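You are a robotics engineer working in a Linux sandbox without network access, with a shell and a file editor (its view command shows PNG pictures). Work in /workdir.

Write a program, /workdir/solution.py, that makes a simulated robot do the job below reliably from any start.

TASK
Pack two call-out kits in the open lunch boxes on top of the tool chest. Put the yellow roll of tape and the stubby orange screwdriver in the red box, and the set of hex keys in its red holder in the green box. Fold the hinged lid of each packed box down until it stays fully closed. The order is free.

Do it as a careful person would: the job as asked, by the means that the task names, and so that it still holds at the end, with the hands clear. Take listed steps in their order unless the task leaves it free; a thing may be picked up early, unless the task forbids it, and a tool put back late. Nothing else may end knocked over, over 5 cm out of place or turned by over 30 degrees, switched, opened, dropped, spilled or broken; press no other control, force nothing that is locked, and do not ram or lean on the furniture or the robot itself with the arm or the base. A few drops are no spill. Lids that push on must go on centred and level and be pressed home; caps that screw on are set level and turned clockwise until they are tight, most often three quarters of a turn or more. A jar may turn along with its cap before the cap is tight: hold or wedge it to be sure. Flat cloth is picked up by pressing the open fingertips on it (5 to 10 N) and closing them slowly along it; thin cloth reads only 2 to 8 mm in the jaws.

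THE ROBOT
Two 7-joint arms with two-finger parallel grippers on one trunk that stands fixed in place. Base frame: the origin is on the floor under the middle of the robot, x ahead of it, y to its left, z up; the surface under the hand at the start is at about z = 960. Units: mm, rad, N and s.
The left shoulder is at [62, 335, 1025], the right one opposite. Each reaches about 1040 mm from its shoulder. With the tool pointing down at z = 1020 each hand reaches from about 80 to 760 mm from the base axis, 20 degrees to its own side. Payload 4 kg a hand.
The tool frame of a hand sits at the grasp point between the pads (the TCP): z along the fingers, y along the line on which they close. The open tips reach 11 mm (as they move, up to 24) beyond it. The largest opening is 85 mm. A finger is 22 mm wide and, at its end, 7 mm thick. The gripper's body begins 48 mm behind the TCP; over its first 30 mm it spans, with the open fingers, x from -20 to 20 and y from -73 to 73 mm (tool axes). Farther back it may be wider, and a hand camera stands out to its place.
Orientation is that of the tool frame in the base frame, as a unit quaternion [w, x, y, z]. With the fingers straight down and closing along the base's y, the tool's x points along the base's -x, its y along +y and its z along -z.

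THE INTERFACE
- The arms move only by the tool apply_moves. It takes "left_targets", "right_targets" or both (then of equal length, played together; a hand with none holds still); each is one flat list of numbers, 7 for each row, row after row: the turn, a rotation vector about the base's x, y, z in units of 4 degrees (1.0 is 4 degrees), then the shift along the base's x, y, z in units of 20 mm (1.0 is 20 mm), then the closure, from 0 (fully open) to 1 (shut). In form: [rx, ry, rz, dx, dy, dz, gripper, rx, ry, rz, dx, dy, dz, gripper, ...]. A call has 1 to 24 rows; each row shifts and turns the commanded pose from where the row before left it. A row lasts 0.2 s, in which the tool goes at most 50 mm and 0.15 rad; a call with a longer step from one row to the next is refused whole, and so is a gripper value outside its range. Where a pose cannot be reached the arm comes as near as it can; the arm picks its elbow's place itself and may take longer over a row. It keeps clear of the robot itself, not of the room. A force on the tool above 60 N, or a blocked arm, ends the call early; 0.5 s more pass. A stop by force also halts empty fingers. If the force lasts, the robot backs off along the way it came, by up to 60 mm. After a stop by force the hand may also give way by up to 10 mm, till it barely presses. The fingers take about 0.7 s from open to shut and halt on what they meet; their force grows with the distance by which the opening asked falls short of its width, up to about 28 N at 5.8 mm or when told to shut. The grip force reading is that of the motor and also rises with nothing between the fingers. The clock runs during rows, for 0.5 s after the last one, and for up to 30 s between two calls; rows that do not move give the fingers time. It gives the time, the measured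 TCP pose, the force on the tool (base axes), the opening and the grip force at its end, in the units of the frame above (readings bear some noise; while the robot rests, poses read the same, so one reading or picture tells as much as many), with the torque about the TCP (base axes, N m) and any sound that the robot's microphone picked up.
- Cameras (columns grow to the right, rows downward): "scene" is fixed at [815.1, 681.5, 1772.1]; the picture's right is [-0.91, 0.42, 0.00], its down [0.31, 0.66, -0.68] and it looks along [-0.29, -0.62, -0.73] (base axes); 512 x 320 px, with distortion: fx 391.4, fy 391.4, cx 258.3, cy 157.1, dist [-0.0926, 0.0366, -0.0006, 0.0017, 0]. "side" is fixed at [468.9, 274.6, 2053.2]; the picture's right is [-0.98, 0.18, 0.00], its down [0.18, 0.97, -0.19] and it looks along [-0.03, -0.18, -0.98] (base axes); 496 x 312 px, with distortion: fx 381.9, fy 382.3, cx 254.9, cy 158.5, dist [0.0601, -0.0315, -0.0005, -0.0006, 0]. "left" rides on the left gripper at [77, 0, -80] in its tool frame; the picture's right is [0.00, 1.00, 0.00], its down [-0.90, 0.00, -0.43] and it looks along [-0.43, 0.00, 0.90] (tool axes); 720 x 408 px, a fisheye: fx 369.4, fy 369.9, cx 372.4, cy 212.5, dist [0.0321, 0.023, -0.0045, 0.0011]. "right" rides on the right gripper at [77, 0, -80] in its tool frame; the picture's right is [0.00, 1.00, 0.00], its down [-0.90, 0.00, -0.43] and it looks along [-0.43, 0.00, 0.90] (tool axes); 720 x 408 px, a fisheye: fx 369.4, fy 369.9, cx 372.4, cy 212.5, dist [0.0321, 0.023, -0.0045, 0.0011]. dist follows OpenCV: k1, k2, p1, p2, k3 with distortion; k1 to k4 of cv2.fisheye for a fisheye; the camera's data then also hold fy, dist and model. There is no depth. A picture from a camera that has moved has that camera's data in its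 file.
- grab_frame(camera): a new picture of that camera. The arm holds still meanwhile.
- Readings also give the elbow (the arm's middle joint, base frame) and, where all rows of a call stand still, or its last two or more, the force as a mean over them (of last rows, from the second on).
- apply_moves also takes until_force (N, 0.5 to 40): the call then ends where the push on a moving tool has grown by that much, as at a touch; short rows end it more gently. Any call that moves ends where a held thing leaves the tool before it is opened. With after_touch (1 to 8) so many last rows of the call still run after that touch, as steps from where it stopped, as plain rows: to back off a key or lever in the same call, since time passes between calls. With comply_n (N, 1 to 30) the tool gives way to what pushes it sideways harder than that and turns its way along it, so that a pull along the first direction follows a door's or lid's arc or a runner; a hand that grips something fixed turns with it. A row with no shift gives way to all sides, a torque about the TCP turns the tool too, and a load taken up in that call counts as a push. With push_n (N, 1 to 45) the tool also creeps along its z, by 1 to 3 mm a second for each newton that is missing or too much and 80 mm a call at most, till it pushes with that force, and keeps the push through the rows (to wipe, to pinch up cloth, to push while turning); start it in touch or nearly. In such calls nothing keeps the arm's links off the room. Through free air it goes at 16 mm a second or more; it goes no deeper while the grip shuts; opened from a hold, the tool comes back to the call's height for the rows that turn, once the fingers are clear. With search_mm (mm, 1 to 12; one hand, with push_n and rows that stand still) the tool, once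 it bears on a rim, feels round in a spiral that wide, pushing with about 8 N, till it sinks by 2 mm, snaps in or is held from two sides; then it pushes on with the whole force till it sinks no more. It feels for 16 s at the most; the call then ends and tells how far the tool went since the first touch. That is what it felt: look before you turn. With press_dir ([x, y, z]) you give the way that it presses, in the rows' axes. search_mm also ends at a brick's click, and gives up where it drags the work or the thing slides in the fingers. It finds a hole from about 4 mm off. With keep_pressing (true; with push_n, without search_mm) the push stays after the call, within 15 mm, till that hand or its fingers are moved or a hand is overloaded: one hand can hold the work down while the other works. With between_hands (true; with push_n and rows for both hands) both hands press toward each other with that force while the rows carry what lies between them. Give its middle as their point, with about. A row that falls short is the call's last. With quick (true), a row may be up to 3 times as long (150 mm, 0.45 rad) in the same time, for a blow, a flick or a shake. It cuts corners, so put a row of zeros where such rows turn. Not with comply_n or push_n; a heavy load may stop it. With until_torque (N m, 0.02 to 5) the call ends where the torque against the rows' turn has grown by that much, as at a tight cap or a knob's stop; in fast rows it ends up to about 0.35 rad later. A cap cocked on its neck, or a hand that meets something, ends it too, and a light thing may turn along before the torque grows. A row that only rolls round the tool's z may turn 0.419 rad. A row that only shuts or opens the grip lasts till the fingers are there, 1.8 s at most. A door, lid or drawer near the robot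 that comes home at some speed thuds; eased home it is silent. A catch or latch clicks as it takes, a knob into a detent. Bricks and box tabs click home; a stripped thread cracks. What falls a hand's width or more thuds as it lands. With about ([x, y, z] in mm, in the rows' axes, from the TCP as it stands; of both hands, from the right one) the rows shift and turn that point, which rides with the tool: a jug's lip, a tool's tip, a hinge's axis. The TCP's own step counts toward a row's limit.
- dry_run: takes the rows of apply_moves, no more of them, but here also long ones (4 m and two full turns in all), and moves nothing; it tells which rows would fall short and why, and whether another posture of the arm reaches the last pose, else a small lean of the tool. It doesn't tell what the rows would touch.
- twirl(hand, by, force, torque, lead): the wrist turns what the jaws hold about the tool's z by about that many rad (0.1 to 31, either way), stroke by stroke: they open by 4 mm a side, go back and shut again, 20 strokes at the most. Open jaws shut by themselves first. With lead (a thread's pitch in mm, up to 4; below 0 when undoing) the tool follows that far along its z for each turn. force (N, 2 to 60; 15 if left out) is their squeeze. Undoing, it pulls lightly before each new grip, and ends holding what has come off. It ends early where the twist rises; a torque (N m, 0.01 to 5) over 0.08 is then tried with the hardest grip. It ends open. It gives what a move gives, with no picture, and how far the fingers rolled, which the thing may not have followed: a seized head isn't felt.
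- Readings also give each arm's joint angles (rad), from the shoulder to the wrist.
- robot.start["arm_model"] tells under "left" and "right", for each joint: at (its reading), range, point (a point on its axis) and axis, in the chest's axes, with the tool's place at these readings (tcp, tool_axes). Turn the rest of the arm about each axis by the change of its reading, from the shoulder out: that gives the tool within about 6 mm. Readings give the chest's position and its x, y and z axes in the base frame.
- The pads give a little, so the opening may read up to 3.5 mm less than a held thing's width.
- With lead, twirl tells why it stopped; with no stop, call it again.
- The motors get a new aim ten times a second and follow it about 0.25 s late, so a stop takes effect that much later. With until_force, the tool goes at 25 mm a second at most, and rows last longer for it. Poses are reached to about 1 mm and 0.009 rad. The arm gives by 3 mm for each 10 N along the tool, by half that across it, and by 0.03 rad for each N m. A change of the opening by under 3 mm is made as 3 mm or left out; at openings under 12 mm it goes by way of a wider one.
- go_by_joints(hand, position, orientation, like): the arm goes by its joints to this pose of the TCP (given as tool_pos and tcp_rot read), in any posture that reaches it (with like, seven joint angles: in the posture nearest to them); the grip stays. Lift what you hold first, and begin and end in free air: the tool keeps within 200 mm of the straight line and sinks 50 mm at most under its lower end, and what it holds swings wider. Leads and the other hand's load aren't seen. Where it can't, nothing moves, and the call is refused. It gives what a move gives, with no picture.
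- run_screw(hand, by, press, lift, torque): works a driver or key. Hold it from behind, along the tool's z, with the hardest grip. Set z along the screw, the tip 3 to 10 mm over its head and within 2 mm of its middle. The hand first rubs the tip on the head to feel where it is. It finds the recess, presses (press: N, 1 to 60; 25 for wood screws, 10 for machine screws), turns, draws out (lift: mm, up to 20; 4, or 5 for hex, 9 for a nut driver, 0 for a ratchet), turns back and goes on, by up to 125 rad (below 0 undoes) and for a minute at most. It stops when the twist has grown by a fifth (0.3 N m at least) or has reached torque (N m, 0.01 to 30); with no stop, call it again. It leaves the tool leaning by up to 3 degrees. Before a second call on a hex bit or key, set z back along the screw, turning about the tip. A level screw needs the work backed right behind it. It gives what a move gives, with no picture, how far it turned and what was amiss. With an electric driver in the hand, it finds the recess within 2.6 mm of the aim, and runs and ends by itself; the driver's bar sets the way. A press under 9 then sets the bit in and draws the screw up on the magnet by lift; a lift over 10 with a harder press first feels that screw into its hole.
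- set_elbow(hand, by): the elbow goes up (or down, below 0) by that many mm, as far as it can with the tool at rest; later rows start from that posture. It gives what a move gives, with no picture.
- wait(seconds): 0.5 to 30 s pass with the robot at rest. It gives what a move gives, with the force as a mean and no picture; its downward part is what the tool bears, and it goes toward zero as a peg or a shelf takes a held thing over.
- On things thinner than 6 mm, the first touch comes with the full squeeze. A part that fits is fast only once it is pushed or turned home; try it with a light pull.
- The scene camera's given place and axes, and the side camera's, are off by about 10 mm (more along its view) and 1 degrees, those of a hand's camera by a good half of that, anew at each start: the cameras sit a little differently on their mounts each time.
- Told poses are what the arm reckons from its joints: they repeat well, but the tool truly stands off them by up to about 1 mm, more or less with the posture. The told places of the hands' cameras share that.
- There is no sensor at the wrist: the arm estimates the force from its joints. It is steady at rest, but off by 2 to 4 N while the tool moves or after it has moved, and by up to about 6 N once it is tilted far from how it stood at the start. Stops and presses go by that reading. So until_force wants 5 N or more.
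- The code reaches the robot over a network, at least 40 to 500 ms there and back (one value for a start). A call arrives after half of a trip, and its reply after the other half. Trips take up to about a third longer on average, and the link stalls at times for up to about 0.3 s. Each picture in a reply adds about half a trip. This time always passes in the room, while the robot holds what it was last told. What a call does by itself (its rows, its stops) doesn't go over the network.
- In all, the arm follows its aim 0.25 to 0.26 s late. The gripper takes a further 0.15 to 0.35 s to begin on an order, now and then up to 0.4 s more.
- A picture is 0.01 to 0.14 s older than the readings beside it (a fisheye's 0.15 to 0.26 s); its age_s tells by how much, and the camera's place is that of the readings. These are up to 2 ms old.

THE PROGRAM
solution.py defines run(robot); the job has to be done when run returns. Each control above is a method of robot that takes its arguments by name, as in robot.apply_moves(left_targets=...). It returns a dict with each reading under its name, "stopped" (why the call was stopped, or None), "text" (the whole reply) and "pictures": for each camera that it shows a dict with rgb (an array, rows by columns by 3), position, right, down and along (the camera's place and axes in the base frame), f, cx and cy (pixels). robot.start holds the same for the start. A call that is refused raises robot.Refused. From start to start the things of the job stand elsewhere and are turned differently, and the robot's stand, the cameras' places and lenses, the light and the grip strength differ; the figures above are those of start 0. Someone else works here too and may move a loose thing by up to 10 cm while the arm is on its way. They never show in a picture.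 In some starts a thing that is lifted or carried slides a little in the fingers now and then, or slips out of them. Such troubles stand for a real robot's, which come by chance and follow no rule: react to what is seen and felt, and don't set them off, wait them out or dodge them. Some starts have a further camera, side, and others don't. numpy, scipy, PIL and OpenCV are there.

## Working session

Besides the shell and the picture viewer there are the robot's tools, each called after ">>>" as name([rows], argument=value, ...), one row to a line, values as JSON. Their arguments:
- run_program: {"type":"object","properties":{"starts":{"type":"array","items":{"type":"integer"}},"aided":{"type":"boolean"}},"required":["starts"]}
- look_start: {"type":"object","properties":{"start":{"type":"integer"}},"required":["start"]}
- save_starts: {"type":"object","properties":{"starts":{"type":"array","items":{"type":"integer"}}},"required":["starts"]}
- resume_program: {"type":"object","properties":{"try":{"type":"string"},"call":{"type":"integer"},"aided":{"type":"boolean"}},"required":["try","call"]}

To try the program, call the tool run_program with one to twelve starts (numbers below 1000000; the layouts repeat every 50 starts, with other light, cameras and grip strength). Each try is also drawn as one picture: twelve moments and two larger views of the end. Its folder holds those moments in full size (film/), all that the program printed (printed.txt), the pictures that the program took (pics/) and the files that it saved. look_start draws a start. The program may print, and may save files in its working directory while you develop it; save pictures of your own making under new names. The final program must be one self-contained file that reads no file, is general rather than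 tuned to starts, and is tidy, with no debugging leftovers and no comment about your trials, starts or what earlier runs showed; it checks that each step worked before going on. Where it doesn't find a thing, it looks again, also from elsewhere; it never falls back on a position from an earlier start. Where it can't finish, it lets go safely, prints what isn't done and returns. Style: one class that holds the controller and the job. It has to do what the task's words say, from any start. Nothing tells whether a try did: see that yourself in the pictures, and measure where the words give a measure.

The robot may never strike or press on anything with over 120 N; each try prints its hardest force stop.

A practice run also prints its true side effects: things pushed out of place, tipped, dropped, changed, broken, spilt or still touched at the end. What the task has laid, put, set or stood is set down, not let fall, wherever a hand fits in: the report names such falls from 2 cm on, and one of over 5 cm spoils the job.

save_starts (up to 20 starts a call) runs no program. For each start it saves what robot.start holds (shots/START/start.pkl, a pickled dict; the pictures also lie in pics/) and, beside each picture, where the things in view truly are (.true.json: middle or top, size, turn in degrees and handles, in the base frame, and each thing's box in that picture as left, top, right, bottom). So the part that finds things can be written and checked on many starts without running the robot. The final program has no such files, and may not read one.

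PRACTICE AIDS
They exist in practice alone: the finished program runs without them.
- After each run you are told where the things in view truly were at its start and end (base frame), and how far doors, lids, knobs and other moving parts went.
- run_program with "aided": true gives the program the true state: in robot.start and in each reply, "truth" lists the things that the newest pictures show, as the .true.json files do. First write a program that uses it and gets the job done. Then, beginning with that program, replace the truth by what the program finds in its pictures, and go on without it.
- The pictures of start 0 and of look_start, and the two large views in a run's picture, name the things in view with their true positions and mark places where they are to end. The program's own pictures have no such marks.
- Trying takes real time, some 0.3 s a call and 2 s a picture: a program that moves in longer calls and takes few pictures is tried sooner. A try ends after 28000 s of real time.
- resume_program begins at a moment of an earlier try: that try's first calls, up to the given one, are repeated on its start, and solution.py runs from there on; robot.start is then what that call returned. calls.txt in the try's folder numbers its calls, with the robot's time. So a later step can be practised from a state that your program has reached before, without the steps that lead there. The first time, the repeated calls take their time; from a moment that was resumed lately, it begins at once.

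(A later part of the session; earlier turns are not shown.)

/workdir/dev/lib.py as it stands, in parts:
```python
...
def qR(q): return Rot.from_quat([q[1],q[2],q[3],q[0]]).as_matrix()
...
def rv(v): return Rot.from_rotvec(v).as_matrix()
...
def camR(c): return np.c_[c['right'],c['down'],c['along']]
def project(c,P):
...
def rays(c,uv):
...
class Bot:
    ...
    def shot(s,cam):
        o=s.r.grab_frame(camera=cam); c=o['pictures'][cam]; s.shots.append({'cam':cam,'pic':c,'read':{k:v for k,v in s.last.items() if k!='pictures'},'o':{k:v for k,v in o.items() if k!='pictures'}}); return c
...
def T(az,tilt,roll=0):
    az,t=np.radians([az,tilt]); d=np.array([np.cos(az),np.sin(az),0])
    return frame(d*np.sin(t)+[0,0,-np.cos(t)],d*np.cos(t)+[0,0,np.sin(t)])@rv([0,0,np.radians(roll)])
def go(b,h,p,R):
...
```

View /tmp/a.png

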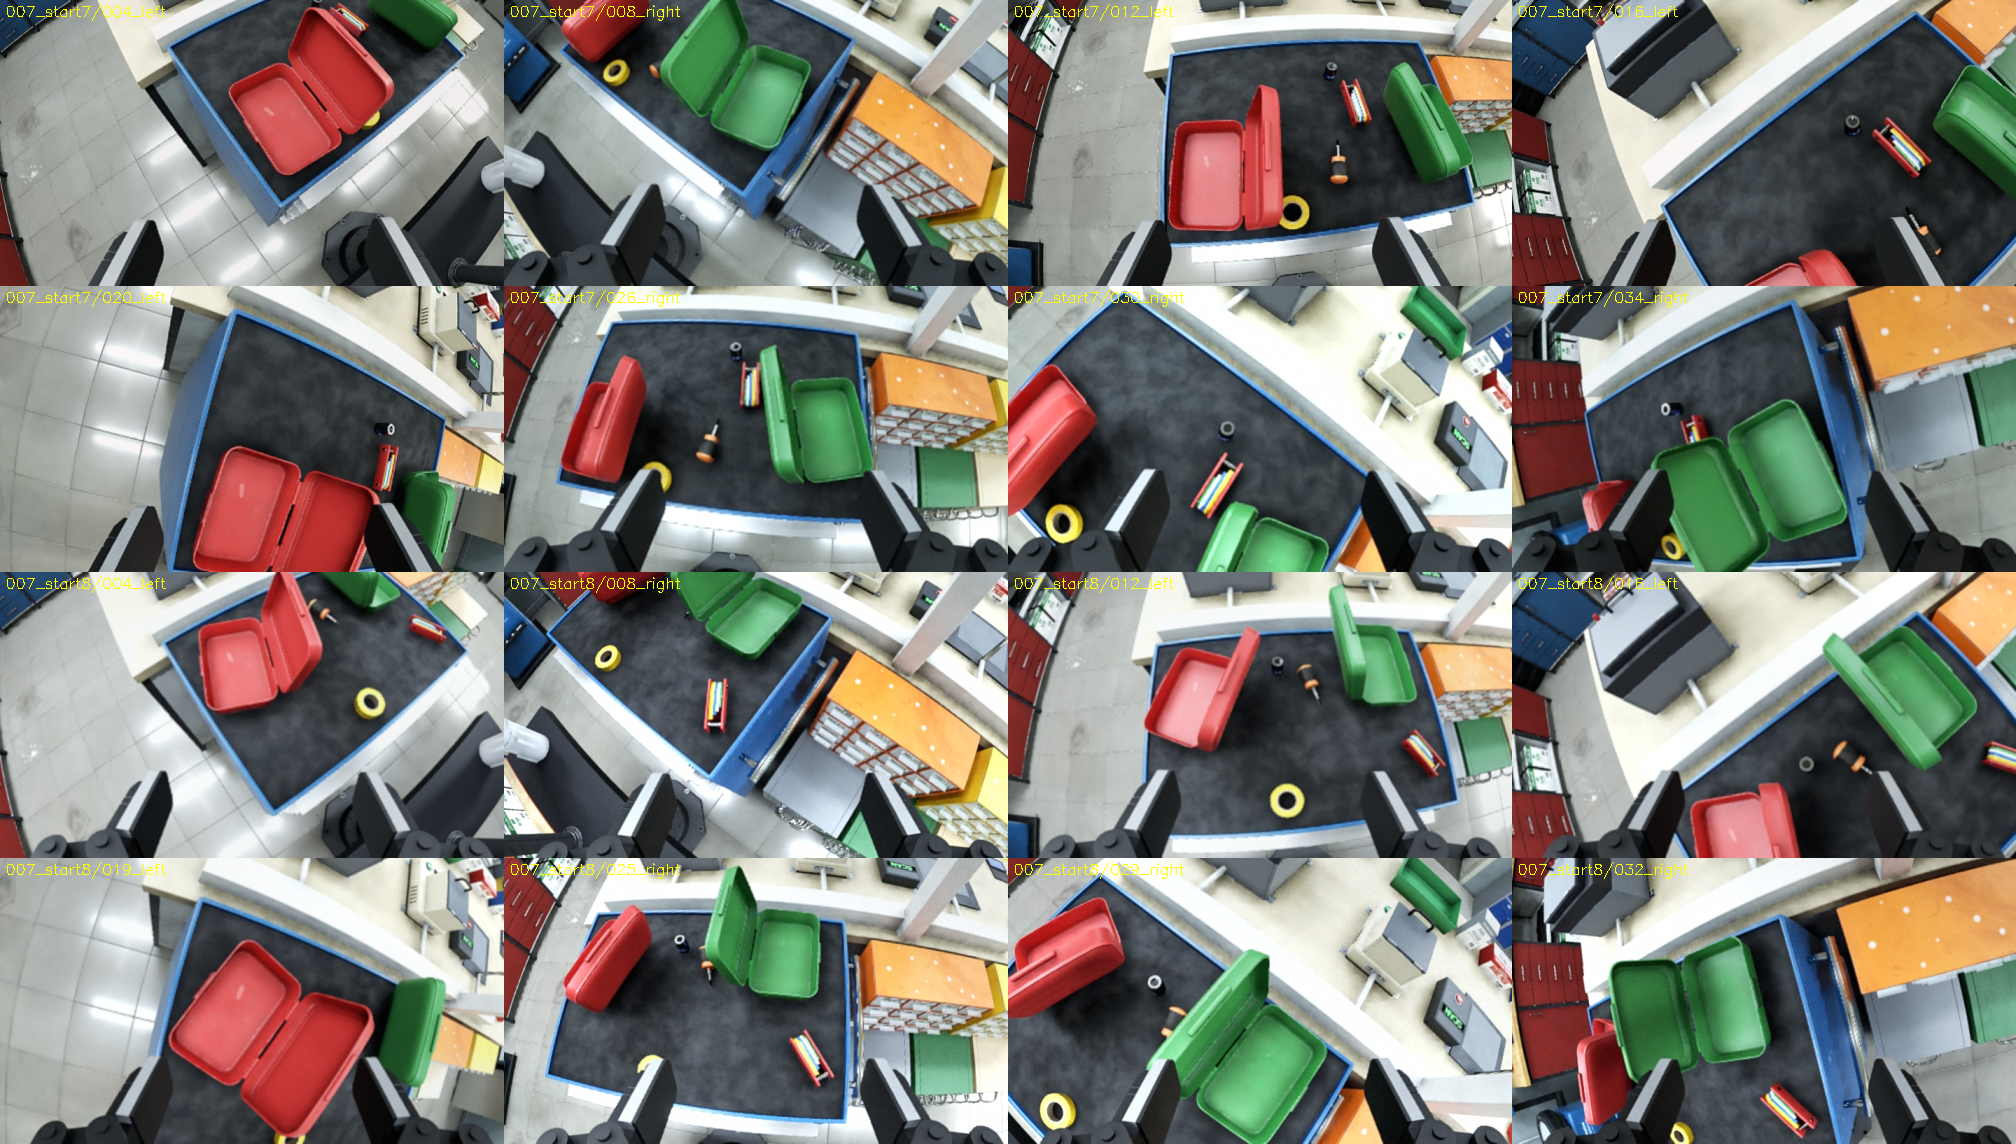

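```bash
cd /workdir/dev; cat > mounts.py <<'E'
from lib import *
np.set_printoptions(precision=2,suppress=True,linewidth=170)
for i in range(35):
    s=pickle.load(open(f'../shots/{i}/start.pkl','rb'))
    o=''
    for h in ('left','right'):
        c=s['pictures'][h]; p=np.array(s[h+'_tool_pos']); R=qR(s[h+'_tcp_rot'])
        o+=f"{R.T@(c['position']-p)} {R.T@c['along']} {R.T@c['right']} {c['rgb'].shape[:2]} {c['f']} {c['model']} |"
    print(i,o, s['pictures']['scene']['rgb'].shape[:2])
E
python3 mounts.py
```

```text
0 [ 76.54   0.01 -79.55] [-0.43 -0.    0.9 ] [-0.  1.  0.] (408, 720) 369.4 fisheye |[ 77.1    0.15 -80.7 ] [-0.43 -0.    0.9 ] [0. 1. 0.] (408, 720) 369.4 fisheye | (320, 512)
1 [ 77.    0.6 -79.8] [-0.43 -0.    0.9 ] [-0.  1.  0.] (408, 720) 369.4 fisheye |[ 77.   -0.2 -80.7] [-0.43 -0.    0.9 ] [-0.  1.  0.] (408, 720) 369.4 fisheye | (320, 512)
2 [ 76.5  -0.1 -79.6] [-0.43 -0.    0.9 ] [-0.  1.  0.] (408, 720) 369.4 fisheye |[ 77.3   0.3 -80.7] [-0.43 -0.    0.9 ] [-0.  1.  0.] (408, 720) 369.4 fisheye | (320, 512)
3 [ 77.    0.4 -79.8] [-0.43 -0.    0.9 ] [0. 1. 0.] (408, 720) 369.4 fisheye |[ 77.04  -0.34 -80.46] [-0.43 -0.    0.9 ] [0. 1. 0.] (408, 720) 369.4 fisheye | (320, 512)
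4 [ 76.9  -0.6 -79.4] [-0.43  0.    0.9 ] [ 0.  1. -0.] (408, 720) 369.4 fisheye |[ 76.1   -0.36 -80.7 ] [-0.43  0.    0.9 ] [ 0.  1. -0.] (408, 720) 369.4 fisheye | (320, 512)
5 [ 77.7   0.4 -79.4] [-0.43 -0.    0.9 ] [0. 1. 0.] (408, 720) 369.4 fisheye |[ 76.8  -0.4 -80.6] [-0.43 -0.    0.9 ] [-0.  1.  0.] (408, 720) 369.4 fisheye | (320, 512)
6 [ 77.14   0.19 -79.66] [-0.43 -0.    0.9 ] [-0.  1.  0.] (408, 720) 369.4 fisheye |[ 76.9   -0.25 -80.5 ] [-0.43 -0.    0.9 ] [-0.  1.  0.] (408, 720) 369.4 fisheye | (320, 512)
7 [ 76.8   0.4 -79.4] [-0.43 -0.    0.9 ] [-0.  1. -0.] (408, 720) 369.4 fisheye |[ 77.14   0.08 -80.26] [-0.43 -0.    0.9 ] [-0.  1. -0.] (408, 720) 369.4 fisheye | (320, 512)
8 [ 77.32   0.27 -79.19] [-0.43 -0.    0.9 ] [0. 1. 0.] (408, 720) 369.4 fisheye |[ 77.   -0.9 -80.7] [-0.43  0.    0.9 ] [ 0.  1. -0.] (408, 720) 369.4 fisheye | (320, 512)
9 [ 77.1  -0.2 -79.5] [-0.43  0.    0.9 ] [-0.  1. -0.] (408, 720) 369.4 fisheye |[ 76.6   -0.21 -80.4 ] [-0.43 -0.    0.9 ] [-0.  1.  0.] (408, 720) 369.4 fisheye | (320, 512)
10 [ 77.   -0.3 -79.3] [-0.43 -0.    0.9 ] [-0.  1.  0.] (408, 720) 369.4 fisheye |[ 76.6   0.5 -80.7] [-0.43 -0.    0.9 ] [-0.  1.  0.] (408, 720) 369.4 fisheye | (320, 512)
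11 [ 76.54   0.   -79.65] [-0.43 -0.    0.9 ] [-0.  1.  0.] (408, 720) 369.4 fisheye |[ 77.2    0.25 -80.3 ] [-0.43 -0.    0.9 ] [0. 1. 0.] (408, 720) 369.4 fisheye | (320, 512)
12 [ 77.14  -0.06 -79.45] [-0.43  0.    0.9 ] [ 0.  1. -0.] (408, 720) 369.4 fisheye |[ 76.44  -0.04 -80.65] [-0.43 -0.    0.9 ] [0. 1. 0.] (408, 720) 369.4 fisheye | (320, 512)
13 [ 76.9   0.2 -79.7] [-0.43 -0.    0.9 ] [-0.  1.  0.] (408, 720) 369.4 fisheye |[ 77.4   -0.45 -80.8 ] [-0.43 -0.    0.9 ] [-0.  1. -0.] (408, 720) 369.4 fisheye | (320, 512)
14 [ 76.8    0.34 -79.4 ] [-0.43  0.    0.9 ] [-0.  1. -0.] (408, 720) 369.4 fisheye |[ 77.24  -0.15 -80.95] [-0.43  0.    0.9 ] [-0.  1. -0.] (408, 720) 369.4 fisheye | (320, 512)
15 [ 76.8   0.1 -79.6] [-0.43  0.    0.9 ] [ 0.  1. -0.] (408, 720) 369.4 fisheye |[ 77.06  -0.44 -80.25] [-0.43  0.    0.9 ] [0. 1. 0.] (408, 720) 369.4 fisheye | (320, 512)
16 [ 77.3   0.1 -79.5] [-0.43  0.    0.9 ] [ 0.  1. -0.] (408, 720) 369.4 fisheye |[ 77.4  -0.3 -80.2] [-0.43  0.    0.9 ] [-0.  1. -0.] (408, 720) 369.4 fisheye | (320, 512)
17 [ 77.3  -0.1 -79.6] [-0.43 -0.    0.9 ] [0. 1. 0.] (408, 720) 369.4 fisheye |[ 77.44  -0.2  -80.06] [-0.43  0.    0.9 ] [ 0.  1. -0.] (408, 720) 369.4 fisheye | (320, 512)
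18 [ 76.94   0.35 -79.45] [-0.43  0.    0.9 ] [ 0.  1. -0.] (408, 720) 369.4 fisheye |[ 77.2   -0.55 -80.7 ] [-0.43  0.    0.9 ] [-0.  1. -0.] (408, 720) 369.4 fisheye | (320, 512)
19 [ 76.3  -0.1 -79.3] [-0.43 -0.    0.9 ] [-0.  1.  0.] (408, 720) 369.4 fisheye |[ 77.04   0.36 -80.45] [-0.43 -0.    0.9 ] [-0.  1.  0.] (408, 720) 369.4 fisheye | (320, 512)
20 [ 76.7  -0.5 -79.6] [-0.43 -0.    0.9 ] [0. 1. 0.] (408, 720) 369.4 fisheye |[ 76.4    0.35 -80.7 ] [-0.43  0.    0.9 ] [0. 1. 0.] (408, 720) 369.4 fisheye | (320, 512)
21 [ 76.4   0.4 -79.3] [-0.43  0.    0.9 ] [-0.  1. -0.] (408, 720) 369.4 fisheye |[ 77.6    0.38 -80.3 ] [-0.43 -0.    0.9 ] [-0.  1.  0.] (408, 720) 369.4 fisheye | (320, 512)
22 [ 77.86  -0.36 -79.34] [-0.43  0.    0.9 ] [-0.  1. -0.] (408, 720) 369.4 fisheye |[ 76.8  -0.5 -80.5] [-0.43 -0.    0.9 ] [-0.  1.  0.] (408, 720) 369.4 fisheye | (320, 512)
23 [ 77.44   0.2  -79.66] [-0.43 -0.    0.9 ] [-0.  1.  0.] (408, 720) 369.4 fisheye |[ 76.5  -0.3 -79.8] [-0.43  0.    0.9 ] [-0.  1. -0.] (408, 720) 369.4 fisheye | (320, 512)
24 [ 76.7   0.4 -79.3] [-0.43  0.    0.9 ] [-0.  1. -0.] (408, 720) 369.4 fisheye |[ 77.42   0.27 -80.67] [-0.43 -0.    0.9 ] [-0.  1.  0.] (408, 720) 369.4 fisheye | (320, 512)
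25 [ 76.7   0.1 -79.3] [-0.43 -0.    0.9 ] [0. 1. 0.] (408, 720) 369.4 fisheye |[ 77.04   0.36 -80.25] [-0.43 -0.    0.9 ] [-0.  1.  0.] (408, 720) 369.4 fisheye | (320, 512)
26 [ 76.66  -0.05 -79.35] [-0.43 -0.    0.9 ] [-0.  1. -0.] (408, 720) 369.4 fisheye |[ 76.74   0.1  -80.95] [-0.43 -0.    0.9 ] [-0.  1. -0.] (408, 720) 369.4 fisheye | (320, 512)
27 [ 76.7  -0.3 -79.3] [-0.43  0.    0.9 ] [-0.  1. -0.] (408, 720) 369.4 fisheye |[ 76.94   0.35 -80.35] [-0.43  0.    0.9 ] [-0.  1. -0.] (408, 720) 369.4 fisheye | (320, 512)
28 [ 77.26  -0.25 -79.35] [-0.43  0.    0.9 ] [-0.  1. -0.] (408, 720) 369.4 fisheye |[ 76.6   -0.16 -80.7 ] [-0.43  0.    0.9 ] [-0.  1. -0.] (408, 720) 369.4 fisheye | (320, 512)
29 [ 77.04   0.   -79.55] [-0.43 -0.    0.9 ] [0. 1. 0.] (408, 720) 369.4 fisheye |[ 76.7   -0.29 -80.7 ] [-0.43  0.    0.9 ] [0. 1. 0.] (408, 720) 369.4 fisheye | (320, 512)
30 [ 76.9   0.3 -79.7] [-0.43  0.    0.9 ] [-0.  1.  0.] (408, 720) 369.4 fisheye |[ 76.8  -0.3 -79.7] [-0.43  0.    0.9 ] [ 0.  1. -0.] (408, 720) 369.4 fisheye | (320, 512)
31 [ 77.06  -0.34 -79.45] [-0.43  0.    0.9 ] [0. 1. 0.] (408, 720) 369.4 fisheye |[ 76.36   0.09 -80.45] [-0.43  0.    0.9 ] [ 0.  1. -0.] (408, 720) 369.4 fisheye | (320, 512)
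32 [ 77.26  -0.2  -79.35] [-0.43 -0.    0.9 ] [0. 1. 0.] (408, 720) 369.4 fisheye |[ 76.7  -0.1 -80.8] [-0.43 -0.    0.9 ] [-0.  1.  0.] (408, 720) 369.4 fisheye | (320, 512)
33 [ 77.2    0.45 -79.4 ] [-0.43 -0.    0.9 ] [-0.  1.  0.] (408, 720) 369.4 fisheye |[ 76.84  -0.55 -80.55] [-0.43 -0.    0.9 ] [0. 1. 0.] (408, 720) 369.4 fisheye | (320, 512)
34 [ 77.24  -0.26 -79.55] [-0.43  0.    0.9 ] [ 0.  1. -0.] (408, 720) 369.4 fisheye |[ 76.7  -0.1 -80.5] [-0.43  0.    0.9 ] [0. 1. 0.] (408, 720) 369.4 fisheye | (320, 512)
```

```bash
cd /workdir/dev; cat > cal.py <<'E'
from lib import *
import sys,itertools,time
from scipy.optimize import least_squares
np.set_printoptions(precision=2,suppress=True,linewidth=170)
def local_rays(c,uv): return rays(c,uv)@camR(c)
def calibrate(pics,verbose=True):
    sift=cv2.SIFT_create(contrastThreshold=0.02); F=[]
    for c in pics:
        g=cv2.cvtColor(c['rgb'],cv2.COLOR_RGB2GRAY); k,d=sift.detectAndCompute(g,None)
        d=np.sqrt(d/np.maximum(d.sum(1,keepdims=True),1e-6))
        F.append((np.array([a.pt for a in k])-0.25,d))
    rows=[]
    bf=cv2.BFMatcher()
    for i,j in itertools.combinations(range(len(pics)),2):
        m=[a for a,b in bf.knnMatch(F[i][1],F[j][1],k=2) if a.distance<0.8*b.distance]
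        if not m: continue
        a=F[i][0][[x.queryIdx for x in m]]; b=F[j][0][[x.trainIdx for x in m]]
        k=np.linalg.norm(a-b,axis=1)>4
        if k.any(): rows.append(np.c_[np.full(k.sum(),i),np.full(k.sum(),j),local_rays(pics[i],a[k]),local_rays(pics[j],b[k])])
    M=np.vstack(rows); I,J=M[:,0].astype(int),M[:,1].astype(int)
    Rs=np.array([camR(c) for c in pics]); Ps=np.array([c['position'] for c in pics])
    def res(x,k=slice(None)):
        R=Rs@rv(x[3:]/1000); P=Ps+Rs@x[:3]
        a=np.einsum('nij,nj->ni',R[I[k]],M[k,2:5]); b=np.einsum('nij,nj->ni',R[J[k]],M[k,5:8]); t=P[J[k]]-P[I[k]]
        na,nb=np.cross(t,a),np.cross(t,b)
        return 370*(na*b).sum(1)/np.sqrt((na**2).sum(1)+(nb**2).sum(1))
    x=np.zeros(6)
    for gate,sc in ((20,6),(6,2),(2,0.6)):
        k=np.abs(res(x))<gate
        o=least_squares(lambda x:np.r_[res(x,k),x[:3]/30,x[3:]/50],x,loss='cauchy',f_scale=sc); x=o.x
    r=res(x); k=np.abs(r)<1
    if verbose: print(len(M),k.sum(),x,'rms',r[k].std().round(2),'sd',np.sqrt(np.diag(np.linalg.inv(o.jac.T@o.jac)))*0.4)
    return x
def fixed(c,x):
    c=dict(c); R=camR(c); c['position']=c['position']+R@x[:3]; R=R@rv(x[3:]/1000); c['right'],c['down'],c['along']=R.T; return c
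if __name__=='__main__':
  for f in sys.argv[1:]:
    D=pickle.load(open(f,'rb'))
    if isinstance(D,list): D={'shots':D,'start':pickle.load(open('../shots/0/start.pkl','rb'))}
    for h in ('left','right'):
        t=time.time(); pics=[D['start']['pictures'][h]]+[s['pic'] for s in D['shots'] if s['cam']==h]
        calibrate(pics); calibrate(pics[1:]); calibrate(pics[:3])
E
python3 cal.py ../runs/007*/survey.pkl ../runs/004_start0/shots1.pkl
```

```text
778 286 [ 1.92  1.07  8.82  0.81 -0.21  4.64] rms 0.37 sd [0.17 0.24 0.97 0.35 0.2  0.71]
510 177 [0.17 2.85 5.12 1.17 1.35 5.77] rms 0.37 sd [0.86 0.57 1.62 0.49 1.71 1.36]
271 124 [ 2.43  1.1  -4.43  0.93 -0.52  4.47] rms 0.37 sd [0.53 0.4  8.4  0.65 0.29 2.68]
689 237 [-3.34 -1.12 -1.93  6.53 10.94 -8.98] rms 0.4 sd [0.19 0.41 1.16 0.65 0.28 0.68]
450 151 [-3.91 -1.31 -1.87  6.24 11.83 -9.42] rms 0.4 sd [0.85 0.59 1.54 0.75 1.71 1.24]
303 137 [-2.48 -1.48 19.72  6.05 10.58 -1.88] rms 0.42 sd [ 0.49  0.78 10.94  1.28  0.45  3.71]
632 249 [-0.67 -3.55 15.93  3.57 -0.48  5.27] rms 0.36 sd [0.19 0.38 1.11 0.36 0.18 0.82]
417 171 [ 2.24 -2.   12.21  5.2  -6.57  8.27] rms 0.36 sd [1.1  0.62 1.69 0.62 1.93 1.24]
193 85 [-0.13 -2.02  3.01  3.97 -0.48  9.05] rms 0.35 sd [0.52 0.31 8.48 0.51 0.3  2.91]
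680 118 [ 1.35  8.69  5.97 -6.56 11.56 -1.  ] rms 0.47 sd [0.33 0.24 1.42 0.51 0.46 1.03]
449 94 [ 0.09  5.12 28.32 -2.34  5.9   0.41] rms 0.5 sd [1.29 1.22 2.38 1.59 2.37 1.87]
292 71 [ 4.04  8.09 85.74 -6.98  9.83  3.94] rms 0.47 sd [ 0.83  0.37 13.09  0.76  0.64  5.35]
777 267 [-0.06  1.22  1.13  2.41 -4.86 -5.06] rms 0.39 sd [0.22 0.27 1.03 0.33 0.19 1.05]
523 179 [ 0.51  3.26 -3.43  3.55 -7.94 -1.7 ] rms 0.41 sd [1.11 0.77 2.   0.52 1.81 1.69]
280 106 [ 0.12  0.63 -4.51  1.41 -4.74 -5.26] rms 0.37 sd [0.64 0.49 8.48 0.7  0.32 3.29]
732 192 [-0.96  1.99 11.5  -1.26 -2.73 -0.56] rms 0.43 sd [0.23 0.45 1.   0.83 0.37 0.8 ]
505 133 [-7.97 -0.75  9.64 -4.47  7.42 -0.91] rms 0.47 sd [0.75 0.8  1.75 1.01 1.32 1.23]
301 103 [-0.34  0.89 24.89 -3.62 -3.34  0.61] rms 0.41 sd [ 0.61  0.98 13.28  2.    0.54  4.43]
3190 728 [ 1.62  0.1   7.5  -1.45  0.1   7.85] rms 0.45 sd [0.13 0.18 0.16 0.36 0.18 0.25]
2687 586 [ 3.32 -0.03 11.82 -4.24  1.87 11.12] rms 0.45 sd [0.23 0.19 0.33 0.38 0.33 0.51]
242 107 [ 2.88 -0.21  5.26  0.9  -1.4  14.81] rms 0.32 sd [0.59 1.02 2.48 1.23 0.59 3.33]
690 172 [ -3.89  -1.61   0.12   6.67  11.76 -12.63] rms 0.46 sd [0.18 0.15 0.22 0.31 0.36 0.44]
424 123 [ -4.26  -1.62   0.12   6.42  12.68 -13.61] rms 0.47 sd [0.29 0.18 0.27 0.43 0.56 0.64]
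171 27 [ -0.84 -18.75  30.48  -6.35   7.1  -55.2 ] rms 0.46 sd [0.41 0.87 2.06 1.08 0.81 3.8 ]/workdir/dev/cal.py:26: RuntimeWarning: invalid value encountered in divide
  return 370*(na*b).sum(1)/np.sqrt((na**2).sum(1)+(nb**2).sum(1))
```

```bash
cd /workdir/dev; cat > crops.py <<'E'
from lib import *
import sys
rows=[]
for name in ('insulating tape','stubby screwdriver','hex key set'):
    tiles=[]
    for i in range(35):
        s=pickle.load(open(f'../shots/{i}/start.pkl','rb')); best=None
        for h in ('left','right'):
            for t in json.load(open(f'../shots/{i}/pics/000_{h}.true.json'))['things']:
                if t['name']==name:
                    uv=project(s['pictures'][h],np.array(t['centre']))[0]; d=np.hypot(uv[0]-360,(uv[1]-180)*2)
                    if best is None or d<best[0]: best=(d,h,uv)
        if best is None: continue
        im=cv2.getRectSubPix(s['pictures'][best[1]]['rgb'][:,:,::-1].copy(),(110,110),tuple(best[2])); cv2.putText(im,str(i),(2,12),0,0.4,(0,255,255)); tiles.append(im)
    tiles+=[tiles[0]*0]*(36-len(tiles))
    rows+=[np.hstack(tiles[k:k+12]) for k in (0,12,24)]
cv2.imwrite('/tmp/a.png',cv2.resize(np.vstack(rows),None,fx=1.5,fy=1.5,interpolation=cv2.INTER_CUBIC))
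E
python3 crops.py
```

```text
(no output)
```

View /tmp/a.png

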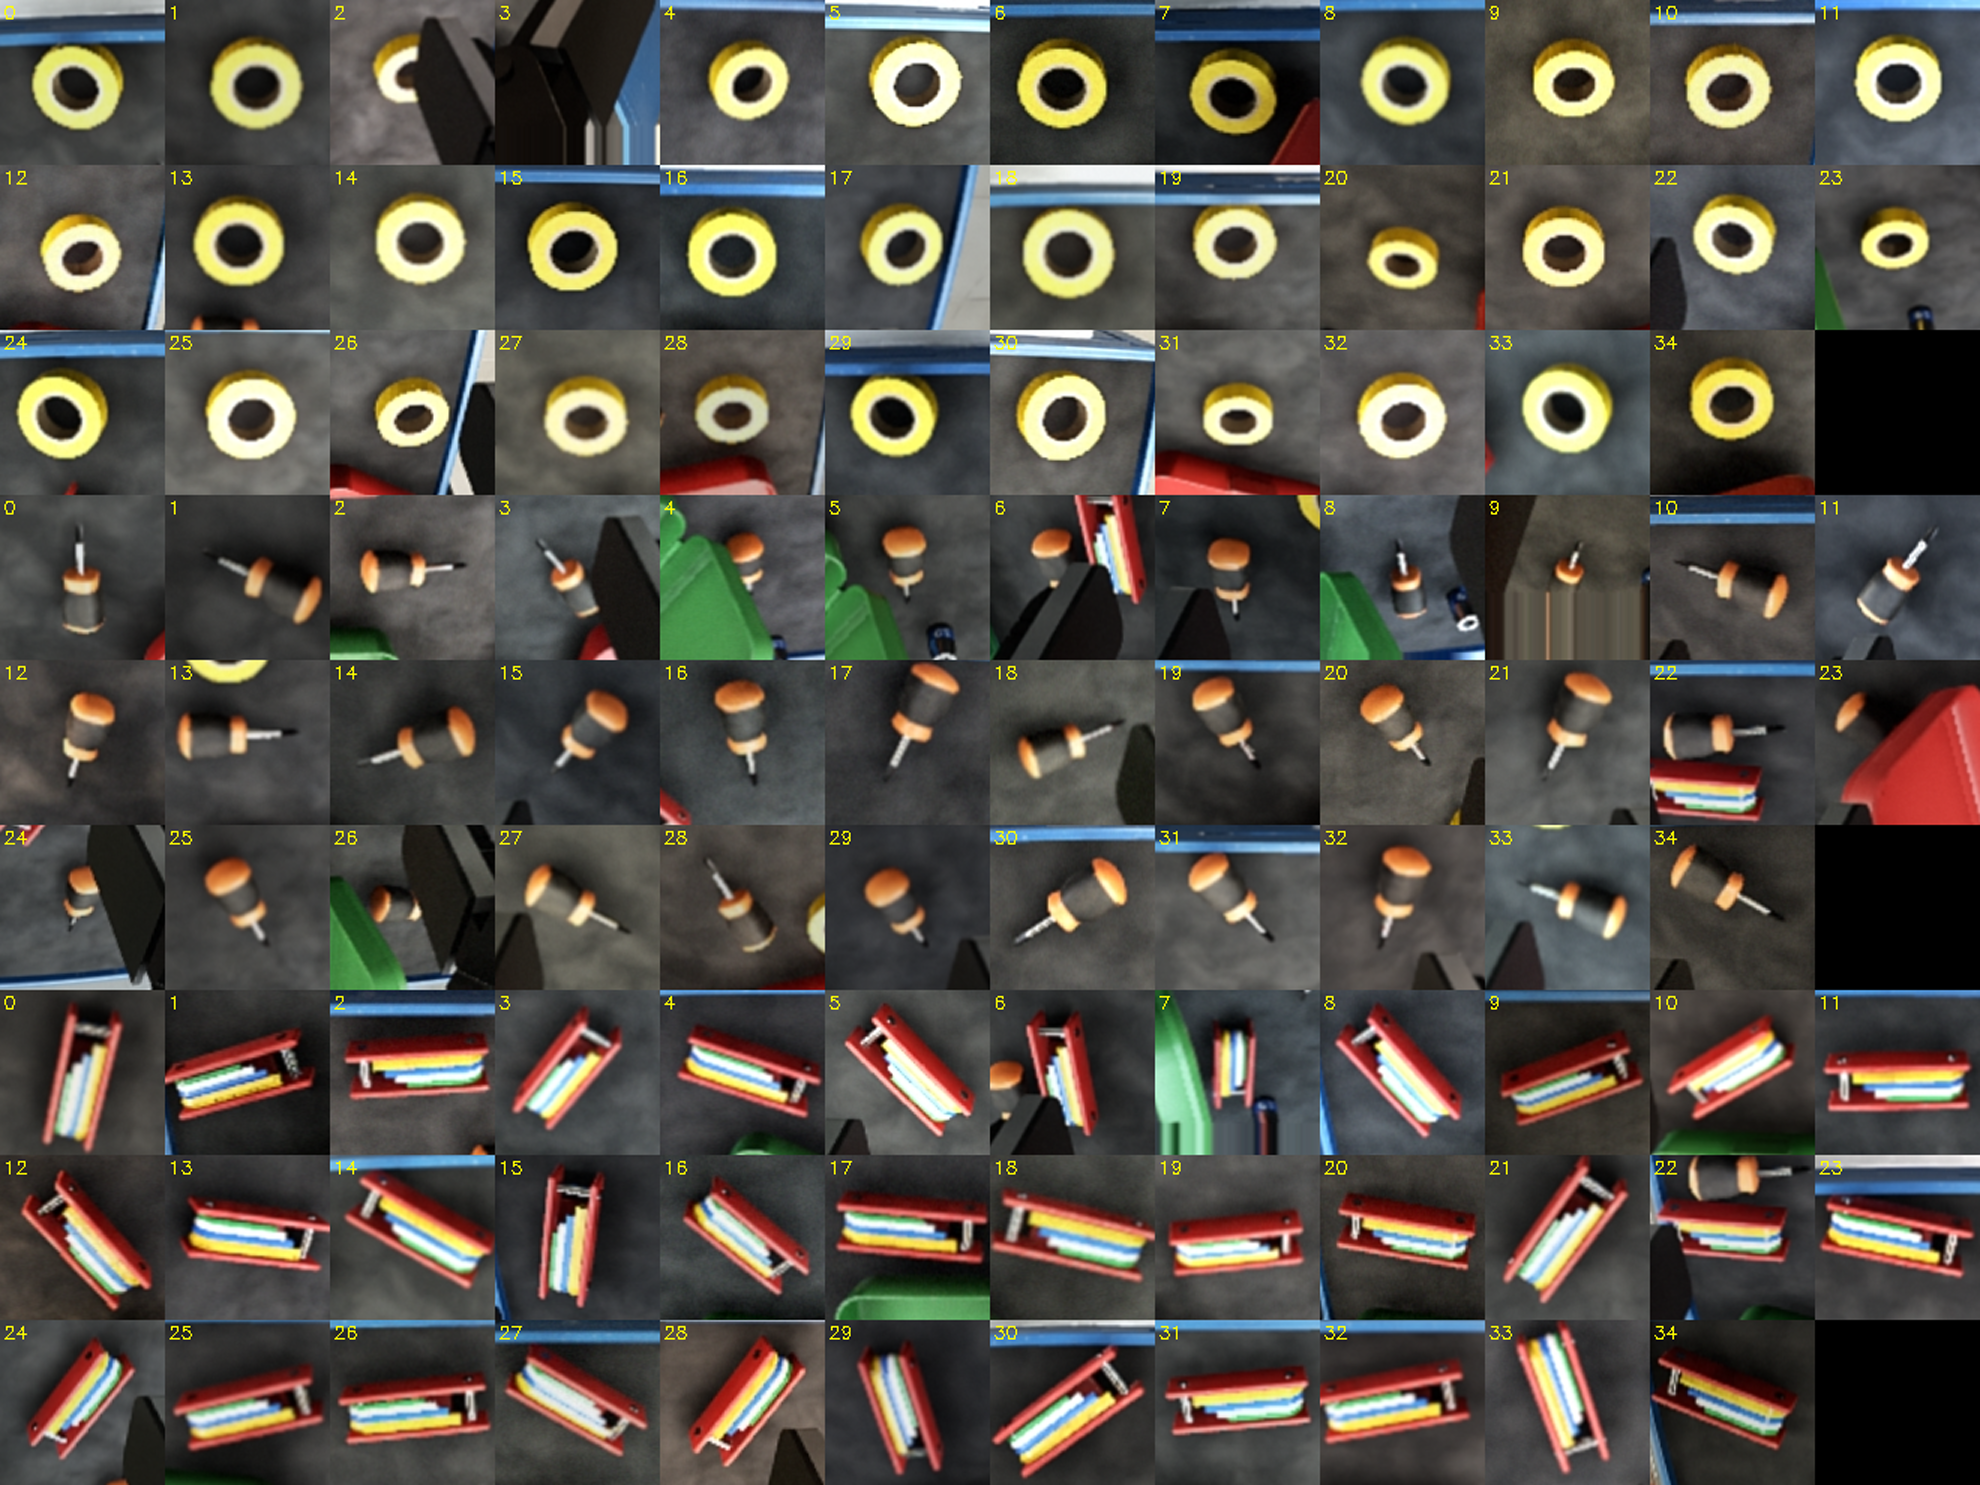

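```bash
cd /workdir; cat > solution.py <<'E'
import sys; sys.path.insert(0,'/workdir/dev')
from lib import *
import io,contextlib
def run(robot):
    b=Bot(robot); truth={}
    def look(h,p,az,tilt,roll,shot=True):
        sg=1 if h=='left' else -1
        with contextlib.redirect_stdout(io.StringIO()) as f: ok=go(b,h,[p[0],p[1]*sg,p[2]],T(az*sg,tilt,roll*sg))
        if not ok: print(f.getvalue())
        if not shot: return
        b.last=robot.wait(seconds=0.5); b.shot(h)
        for t in b.shots[-1]['o']['truth']: truth[(t['name'],tuple(t['centre']))]=t
    look('right',(400,400,1330),-35,45,0,False)
    for h in ('left','right'):
        look(h,(450,130,1360),-5,45,0)
        look(h,(590,70,1280),-20,30,65)
        look(h,(610,310,1300),-15,28,-55)
        if h=='left': look(h,(400,400,1330),-35,45,0,False)
    pickle.dump({'start':robot.start,'shots':b.shots,'truth':list(truth.values())},open('survey.pkl','wb'))
E
```

```text
(no output)
```

>>> run_program(starts=[52,53,55,59,72,73,76,81], aided=true)

```text
start 52: the program ran to its end; ended at 60 s after 20 calls; force stops 0; side effects: none; picture: runs/008_start52/film.png
truly, at the start (base frame, mm): insulating tape middle [581.0, 297.0, 969.0], turned 73.0 degrees; lunch box middle [775.0, 134.0, 981.0], turned -7.0 degrees; stubby screwdriver middle [575.0, -46.0, 976.0], turned 88.0 degrees; lunch box lid middle [789.0, 245.0, 1070.0], turned to 105.0 degrees (shut 0.0, open 105.0); hex key set middle [478.0, -139.0, 974.0], turned -86.0 degrees; lunch box middle [753.0, -123.0, 981.0], turned 180.0 degrees; second lunch box lid middle [752.0, -235.0, 1070.0], turned to 105.0 degrees (shut 0.0, open 105.0)
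truly, at the end (base frame, mm): insulating tape middle [581.0, 297.0, 969.0], turned 73.0 degrees; lunch box middle [775.0, 134.0, 981.0], turned -7.0 degrees; stubby screwdriver middle [575.0, -46.0, 976.0], turned 88.0 degrees; lunch box lid middle [789.0, 245.0, 1070.0], turned to 105.0 degrees (shut 0.0, open 105.0); hex key set middle [478.0, -139.0, 974.0], turned -86.0 degrees; lunch box middle [753.0, -123.0, 981.0], turned 180.0 degrees; second lunch box lid middle [752.0, -235.0, 1070.0], turned to 105.0 degrees (shut 0.0, open 105.0)
truly, parts that move: lunch box lid turns from 0 (shut) to 105 (open) degrees: 105 at the start, 105 to 105 on the way, 105 at the end; second lunch box lid turns from 0 (shut) to 105 (open) degrees: 105 at the start, 105 to 105 on the way, 105 at the end; top tool chest drawer slides from 0 (shut) to 375 (open) mm: 0 at the start, 0 to 0 on the way, 0 at the end

start 53: the program ran to its end; ended at 59 s after 20 calls; force stops 0; side effects: none; picture: runs/008_start53/film.png
truly, at the start (base frame, mm): insulating tape middle [732.0, 241.0, 969.0], turned 30.0 degrees; lunch box middle [758.0, 61.0, 981.0], turned -3.0 degrees; stubby screwdriver middle [580.0, -41.0, 976.0], turned -138.0 degrees; lunch box lid middle [764.0, 173.0, 1070.0], turned to 105.0 degrees (shut 0.0, open 105.0); hex key set middle [515.0, -225.0, 974.0], turned 145.0 degrees; lunch box middle [774.0, -191.0, 981.0], turned 153.0 degrees; second lunch box lid middle [722.0, -290.0, 1070.0], turned to 105.0 degrees (shut 0.0, open 105.0)
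truly, at the end (base frame, mm): insulating tape middle [732.0, 241.0, 969.0], turned 30.0 degrees; lunch box middle [758.0, 61.0, 981.0], turned -3.0 degrees; stubby screwdriver middle [580.0, -41.0, 976.0], turned -138.0 degrees; lunch box lid middle [764.0, 173.0, 1070.0], turned to 105.0 degrees (shut 0.0, open 105.0); hex key set middle [515.0, -225.0, 974.0], turned 145.0 degrees; lunch box middle [774.0, -191.0, 981.0], turned 153.0 degrees; second lunch box lid middle [722.0, -290.0, 1070.0], turned to 105.0 degrees (shut 0.0, open 105.0)
truly, parts that move: lunch box lid turns from 0 (shut) to 105 (open) degrees: 105 at the start, 105 to 105 on the way, 105 at the end; second lunch box lid turns from 0 (shut) to 105 (open) degrees: 105 at the start, 105 to 105 on the way, 105 at the end; top tool chest drawer slides from 0 (shut) to 375 (open) mm: 0 at the start, 0 to 0 on the way, 0 at the end

start 55: the program ran to its end; ended at 59 s after 20 calls; force stops 0; side effects: none; picture: runs/008_start55/film.png
truly, at the start (base frame, mm): insulating tape middle [426.0, 221.0, 969.0], turned -168.0 degrees; lunch box middle [649.0, 192.0, 981.0], turned 73.0 degrees; stubby screwdriver middle [632.0, -66.0, 976.0], turned 6.0 degrees; lunch box lid middle [542.0, 225.0, 1070.0], turned to 105.0 degrees (shut 0.0, open 105.0); hex key set middle [494.0, 9.0, 974.0], turned -142.0 degrees; lunch box middle [651.0, -224.0, 981.0], turned -32.0 degrees; second lunch box lid middle [711.0, -130.0, 1070.0], turned to 105.0 degrees (shut 0.0, open 105.0); top tool chest drawer middle [511.0, 0.0, 872.0], slid to 0.0 (shut 0.0, open 375.0)
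truly, at the end (base frame, mm): insulating tape middle [426.0, 221.0, 969.0], turned -168.0 degrees; lunch box middle [649.0, 192.0, 981.0], turned 73.0 degrees; stubby screwdriver middle [632.0, -66.0, 976.0], turned 6.0 degrees; lunch box lid middle [542.0, 225.0, 1070.0], turned to 105.0 degrees (shut 0.0, open 105.0); hex key set middle [494.0, 9.0, 974.0], turned -142.0 degrees; lunch box middle [651.0, -224.0, 981.0], turned -32.0 degrees; second lunch box lid middle [711.0, -130.0, 1070.0], turned to 105.0 degrees (shut 0.0, open 105.0); wheel socket middle [730.0, -26.0, 980.0], turned -90.0 degrees
truly, parts that move: lunch box lid turns from 0 (shut) to 105 (open) degrees: 105 at the start, 105 to 105 on the way, 105 at the end; second lunch box lid turns from 0 (shut) to 105 (open) degrees: 105 at the start, 105 to 105 on the way, 105 at the end; top tool chest drawer slides from 0 (shut) to 375 (open) mm: 0 at the start, 0 to 0 on the way, 0 at the end

start 59: the program ran to its end; ended at 58 s after 20 calls; force stops 0; side effects: none; picture: runs/008_start59/film.png
truly, at the start (base frame, mm): insulating tape middle [526.0, 184.0, 969.0], turned 66.0 degrees; lunch box middle [774.0, 216.0, 981.0], turned -6.0 degrees; stubby screwdriver middle [765.0, -7.0, 976.0], turned 159.0 degrees; lunch box lid middle [786.0, 327.0, 1070.0], turned to 105.0 degrees (shut 0.0, open 105.0); hex key set middle [504.0, -124.0, 974.0], turned 113.0 degrees; lunch box middle [736.0, -196.0, 981.0], turned 121.0 degrees; second lunch box lid middle [640.0, -254.0, 1070.0], turned to 105.0 degrees (shut 0.0, open 105.0); top tool chest drawer middle [561.0, 0.0, 872.0], slid to 0.0 (shut 0.0, open 375.0)
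truly, at the end (base frame, mm): insulating tape middle [526.0, 184.0, 969.0], turned 66.0 degrees; lunch box middle [774.0, 216.0, 981.0], turned -6.0 degrees; stubby screwdriver middle [765.0, -7.0, 976.0], turned 159.0 degrees; lunch box lid middle [786.0, 327.0, 1070.0], turned to 105.0 degrees (shut 0.0, open 105.0); hex key set middle [504.0, -124.0, 974.0], turned 113.0 degrees; lunch box middle [736.0, -196.0, 981.0], turned 121.0 degrees; second lunch box lid middle [640.0, -254.0, 1070.0], turned to 105.0 degrees (shut 0.0, open 105.0)
truly, parts that move: lunch box lid turns from 0 (shut) to 105 (open) degrees: 105 at the start, 105 to 105 on the way, 105 at the end; second lunch box lid turns from 0 (shut) to 105 (open) degrees: 105 at the start, 105 to 105 on the way, 105 at the end; top tool chest drawer slides from 0 (shut) to 375 (open) mm: 0 at the start, 0 to 0 on the way, 0 at the end

start 72: the program ran to its end; ended at 62 s after 20 calls; force stops 0; side effects: none; picture: runs/008_start72/film.png
truly, at the start (base frame, mm): insulating tape middle [511.0, 48.0, 969.0], turned 45.0 degrees; lunch box middle [697.0, 178.0, 981.0], turned 27.0 degrees; stubby screwdriver middle [484.0, -248.0, 976.0], turned 93.0 degrees; lunch box lid middle [646.0, 277.0, 1070.0], turned to 105.0 degrees (shut 0.0, open 105.0); hex key set middle [537.0, -278.0, 974.0], turned -93.0 degrees; lunch box middle [712.0, -200.0, 981.0], turned -108.0 degrees; second lunch box lid middle [818.0, -235.0, 1070.0], turned to 105.0 degrees (shut 0.0, open 105.0)
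truly, at the end (base frame, mm): insulating tape middle [511.0, 48.0, 969.0], turned 45.0 degrees; lunch box middle [697.0, 178.0, 981.0], turned 27.0 degrees; stubby screwdriver middle [484.0, -248.0, 976.0], turned 93.0 degrees; lunch box lid middle [646.0, 277.0, 1070.0], turned to 105.0 degrees (shut 0.0, open 105.0); hex key set middle [537.0, -278.0, 974.0], turned -93.0 degrees; lunch box middle [712.0, -200.0, 981.0], turned -108.0 degrees; second lunch box lid middle [818.0, -235.0, 1070.0], turned to 105.0 degrees (shut 0.0, open 105.0); wheel socket middle [780.0, -47.0, 980.0], turned -90.0 degrees
truly, parts that move: lunch box lid turns from 0 (shut) to 105 (open) degrees: 105 at the start, 105 to 105 on the way, 105 at the end; second lunch box lid turns from 0 (shut) to 105 (open) degrees: 105 at the start, 105 to 105 on the way, 105 at the end; top tool chest drawer slides from 0 (shut) to 375 (open) mm: 0 at the start, 0 to 0 on the way, 0 at the end

start 73: the program ran to its end; ended at 57 s after 20 calls; force stops 0; side effects: none; picture: runs/008_start73/film.png
truly, at the start (base frame, mm): insulating tape middle [644.0, -88.0, 969.0], turned -123.0 degrees; lunch box middle [523.0, 147.0, 981.0], turned -174.0 degrees; stubby screwdriver middle [503.0, -20.0, 976.0], turned 41.0 degrees; lunch box lid middle [535.0, 36.0, 1070.0], turned to 105.0 degrees (shut 0.0, open 105.0); hex key set middle [418.0, -182.0, 974.0], turned 77.0 degrees; lunch box middle [674.0, -284.0, 981.0], turned -17.0 degrees; second lunch box lid middle [707.0, -177.0, 1070.0], turned to 105.0 degrees (shut 0.0, open 105.0); top tool chest drawer middle [511.0, -50.0, 872.0], slid to 0.0 (shut 0.0, open 375.0)
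truly, at the end (base frame, mm): insulating tape middle [644.0, -88.0, 969.0], turned -123.0 degrees; lunch box middle [523.0, 147.0, 981.0], turned -174.0 degrees; stubby screwdriver middle [503.0, -20.0, 976.0], turned 41.0 degrees; lunch box lid middle [535.0, 36.0, 1070.0], turned to 105.0 degrees (shut 0.0, open 105.0); hex key set middle [418.0, -182.0, 974.0], turned 77.0 degrees; lunch box middle [674.0, -284.0, 981.0], turned -17.0 degrees; second lunch box lid middle [707.0, -177.0, 1070.0], turned to 105.0 degrees (shut 0.0, open 105.0); wheel socket middle [773.0, -50.0, 980.0], turned -90.0 degrees
truly, parts that move: lunch box lid turns from 0 (shut) to 105 (open) degrees: 105 at the start, 105 to 105 on the way, 105 at the end; second lunch box lid turns from 0 (shut) to 105 (open) degrees: 105 at the start, 105 to 105 on the way, 105 at the end; top tool chest drawer slides from 0 (shut) to 375 (open) mm: 0 at the start, 0 to 0 on the way, 0 at the end

start 76: the program ran to its end; ended at 60 s after 20 calls; force stops 0; side effects: none; picture: runs/008_start76/film.png
truly, at the start (base frame, mm): insulating tape middle [540.0, 337.0, 969.0], turned -85.0 degrees; lunch box middle [715.0, 269.0, 981.0], turned -32.0 degrees; stubby screwdriver middle [692.0, 90.0, 976.0], turned 74.0 degrees; lunch box lid middle [775.0, 363.0, 1070.0], turned to 105.0 degrees (shut 0.0, open 105.0); hex key set middle [448.0, -111.0, 974.0], turned 95.0 degrees; lunch box middle [710.0, -93.0, 981.0], turned 3.0 degrees; second lunch box lid middle [704.0, 19.0, 1070.0], turned to 105.0 degrees (shut 0.0, open 105.0); top tool chest drawer middle [511.0, 50.0, 872.0], slid to 0.0 (shut 0.0, open 375.0)
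truly, at the end (base frame, mm): insulating tape middle [540.0, 337.0, 969.0], turned -85.0 degrees; lunch box middle [715.0, 269.0, 981.0], turned -32.0 degrees; stubby screwdriver middle [692.0, 90.0, 976.0], turned 74.0 degrees; lunch box lid middle [775.0, 363.0, 1070.0], turned to 105.0 degrees (shut 0.0, open 105.0); hex key set middle [448.0, -111.0, 974.0], turned 95.0 degrees; lunch box middle [710.0, -93.0, 981.0], turned 3.0 degrees; second lunch box lid middle [704.0, 19.0, 1070.0], turned to 105.0 degrees (shut 0.0, open 105.0)
truly, parts that move: lunch box lid turns from 0 (shut) to 105 (open) degrees: 105 at the start, 105 to 105 on the way, 105 at the end; second lunch box lid turns from 0 (shut) to 105 (open) degrees: 105 at the start, 105 to 105 on the way, 105 at the end; top tool chest drawer slides from 0 (shut) to 375 (open) mm: 0 at the start, 0 to 0 on the way, 0 at the end

start 81: the program ran to its end; ended at 58 s after 20 calls; force stops 0; side effects: none; picture: runs/008_start81/film.png
truly, at the start (base frame, mm): insulating tape middle [625.0, 201.0, 969.0], turned -91.0 degrees; lunch box middle [773.0, 192.0, 981.0], turned -111.0 degrees; stubby screwdriver middle [482.0, 184.0, 976.0], turned 36.0 degrees; lunch box lid middle [877.0, 151.0, 1070.0], turned to 105.0 degrees (shut 0.0, open 105.0); hex key set middle [494.0, -110.0, 974.0], turned -84.0 degrees; lunch box middle [700.0, -166.0, 981.0], turned -32.0 degrees; second lunch box lid middle [759.0, -71.0, 1070.0], turned to 105.0 degrees (shut 0.0, open 105.0)
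truly, at the end (base frame, mm): insulating tape middle [625.0, 201.0, 969.0], turned -91.0 degrees; lunch box middle [773.0, 192.0, 981.0], turned -111.0 degrees; stubby screwdriver middle [482.0, 184.0, 976.0], turned 36.0 degrees; lunch box lid middle [877.0, 151.0, 1070.0], turned to 105.0 degrees (shut 0.0, open 105.0); hex key set middle [494.0, -110.0, 974.0], turned -84.0 degrees; lunch box middle [700.0, -166.0, 981.0], turned -32.0 degrees; second lunch box lid middle [759.0, -71.0, 1070.0], turned to 105.0 degrees (shut 0.0, open 105.0)
truly, parts that move: lunch box lid turns from 0 (shut) to 105 (open) degrees: 105 at the start, 105 to 105 on the way, 105 at the end; second lunch box lid turns from 0 (shut) to 105 (open) degrees: 105 at the start, 105 to 105 on the way, 105 at the end; top tool chest drawer slides from 0 (shut) to 375 (open) mm: 0 at the start, 0 to 0 on the way, 0 at the end
```

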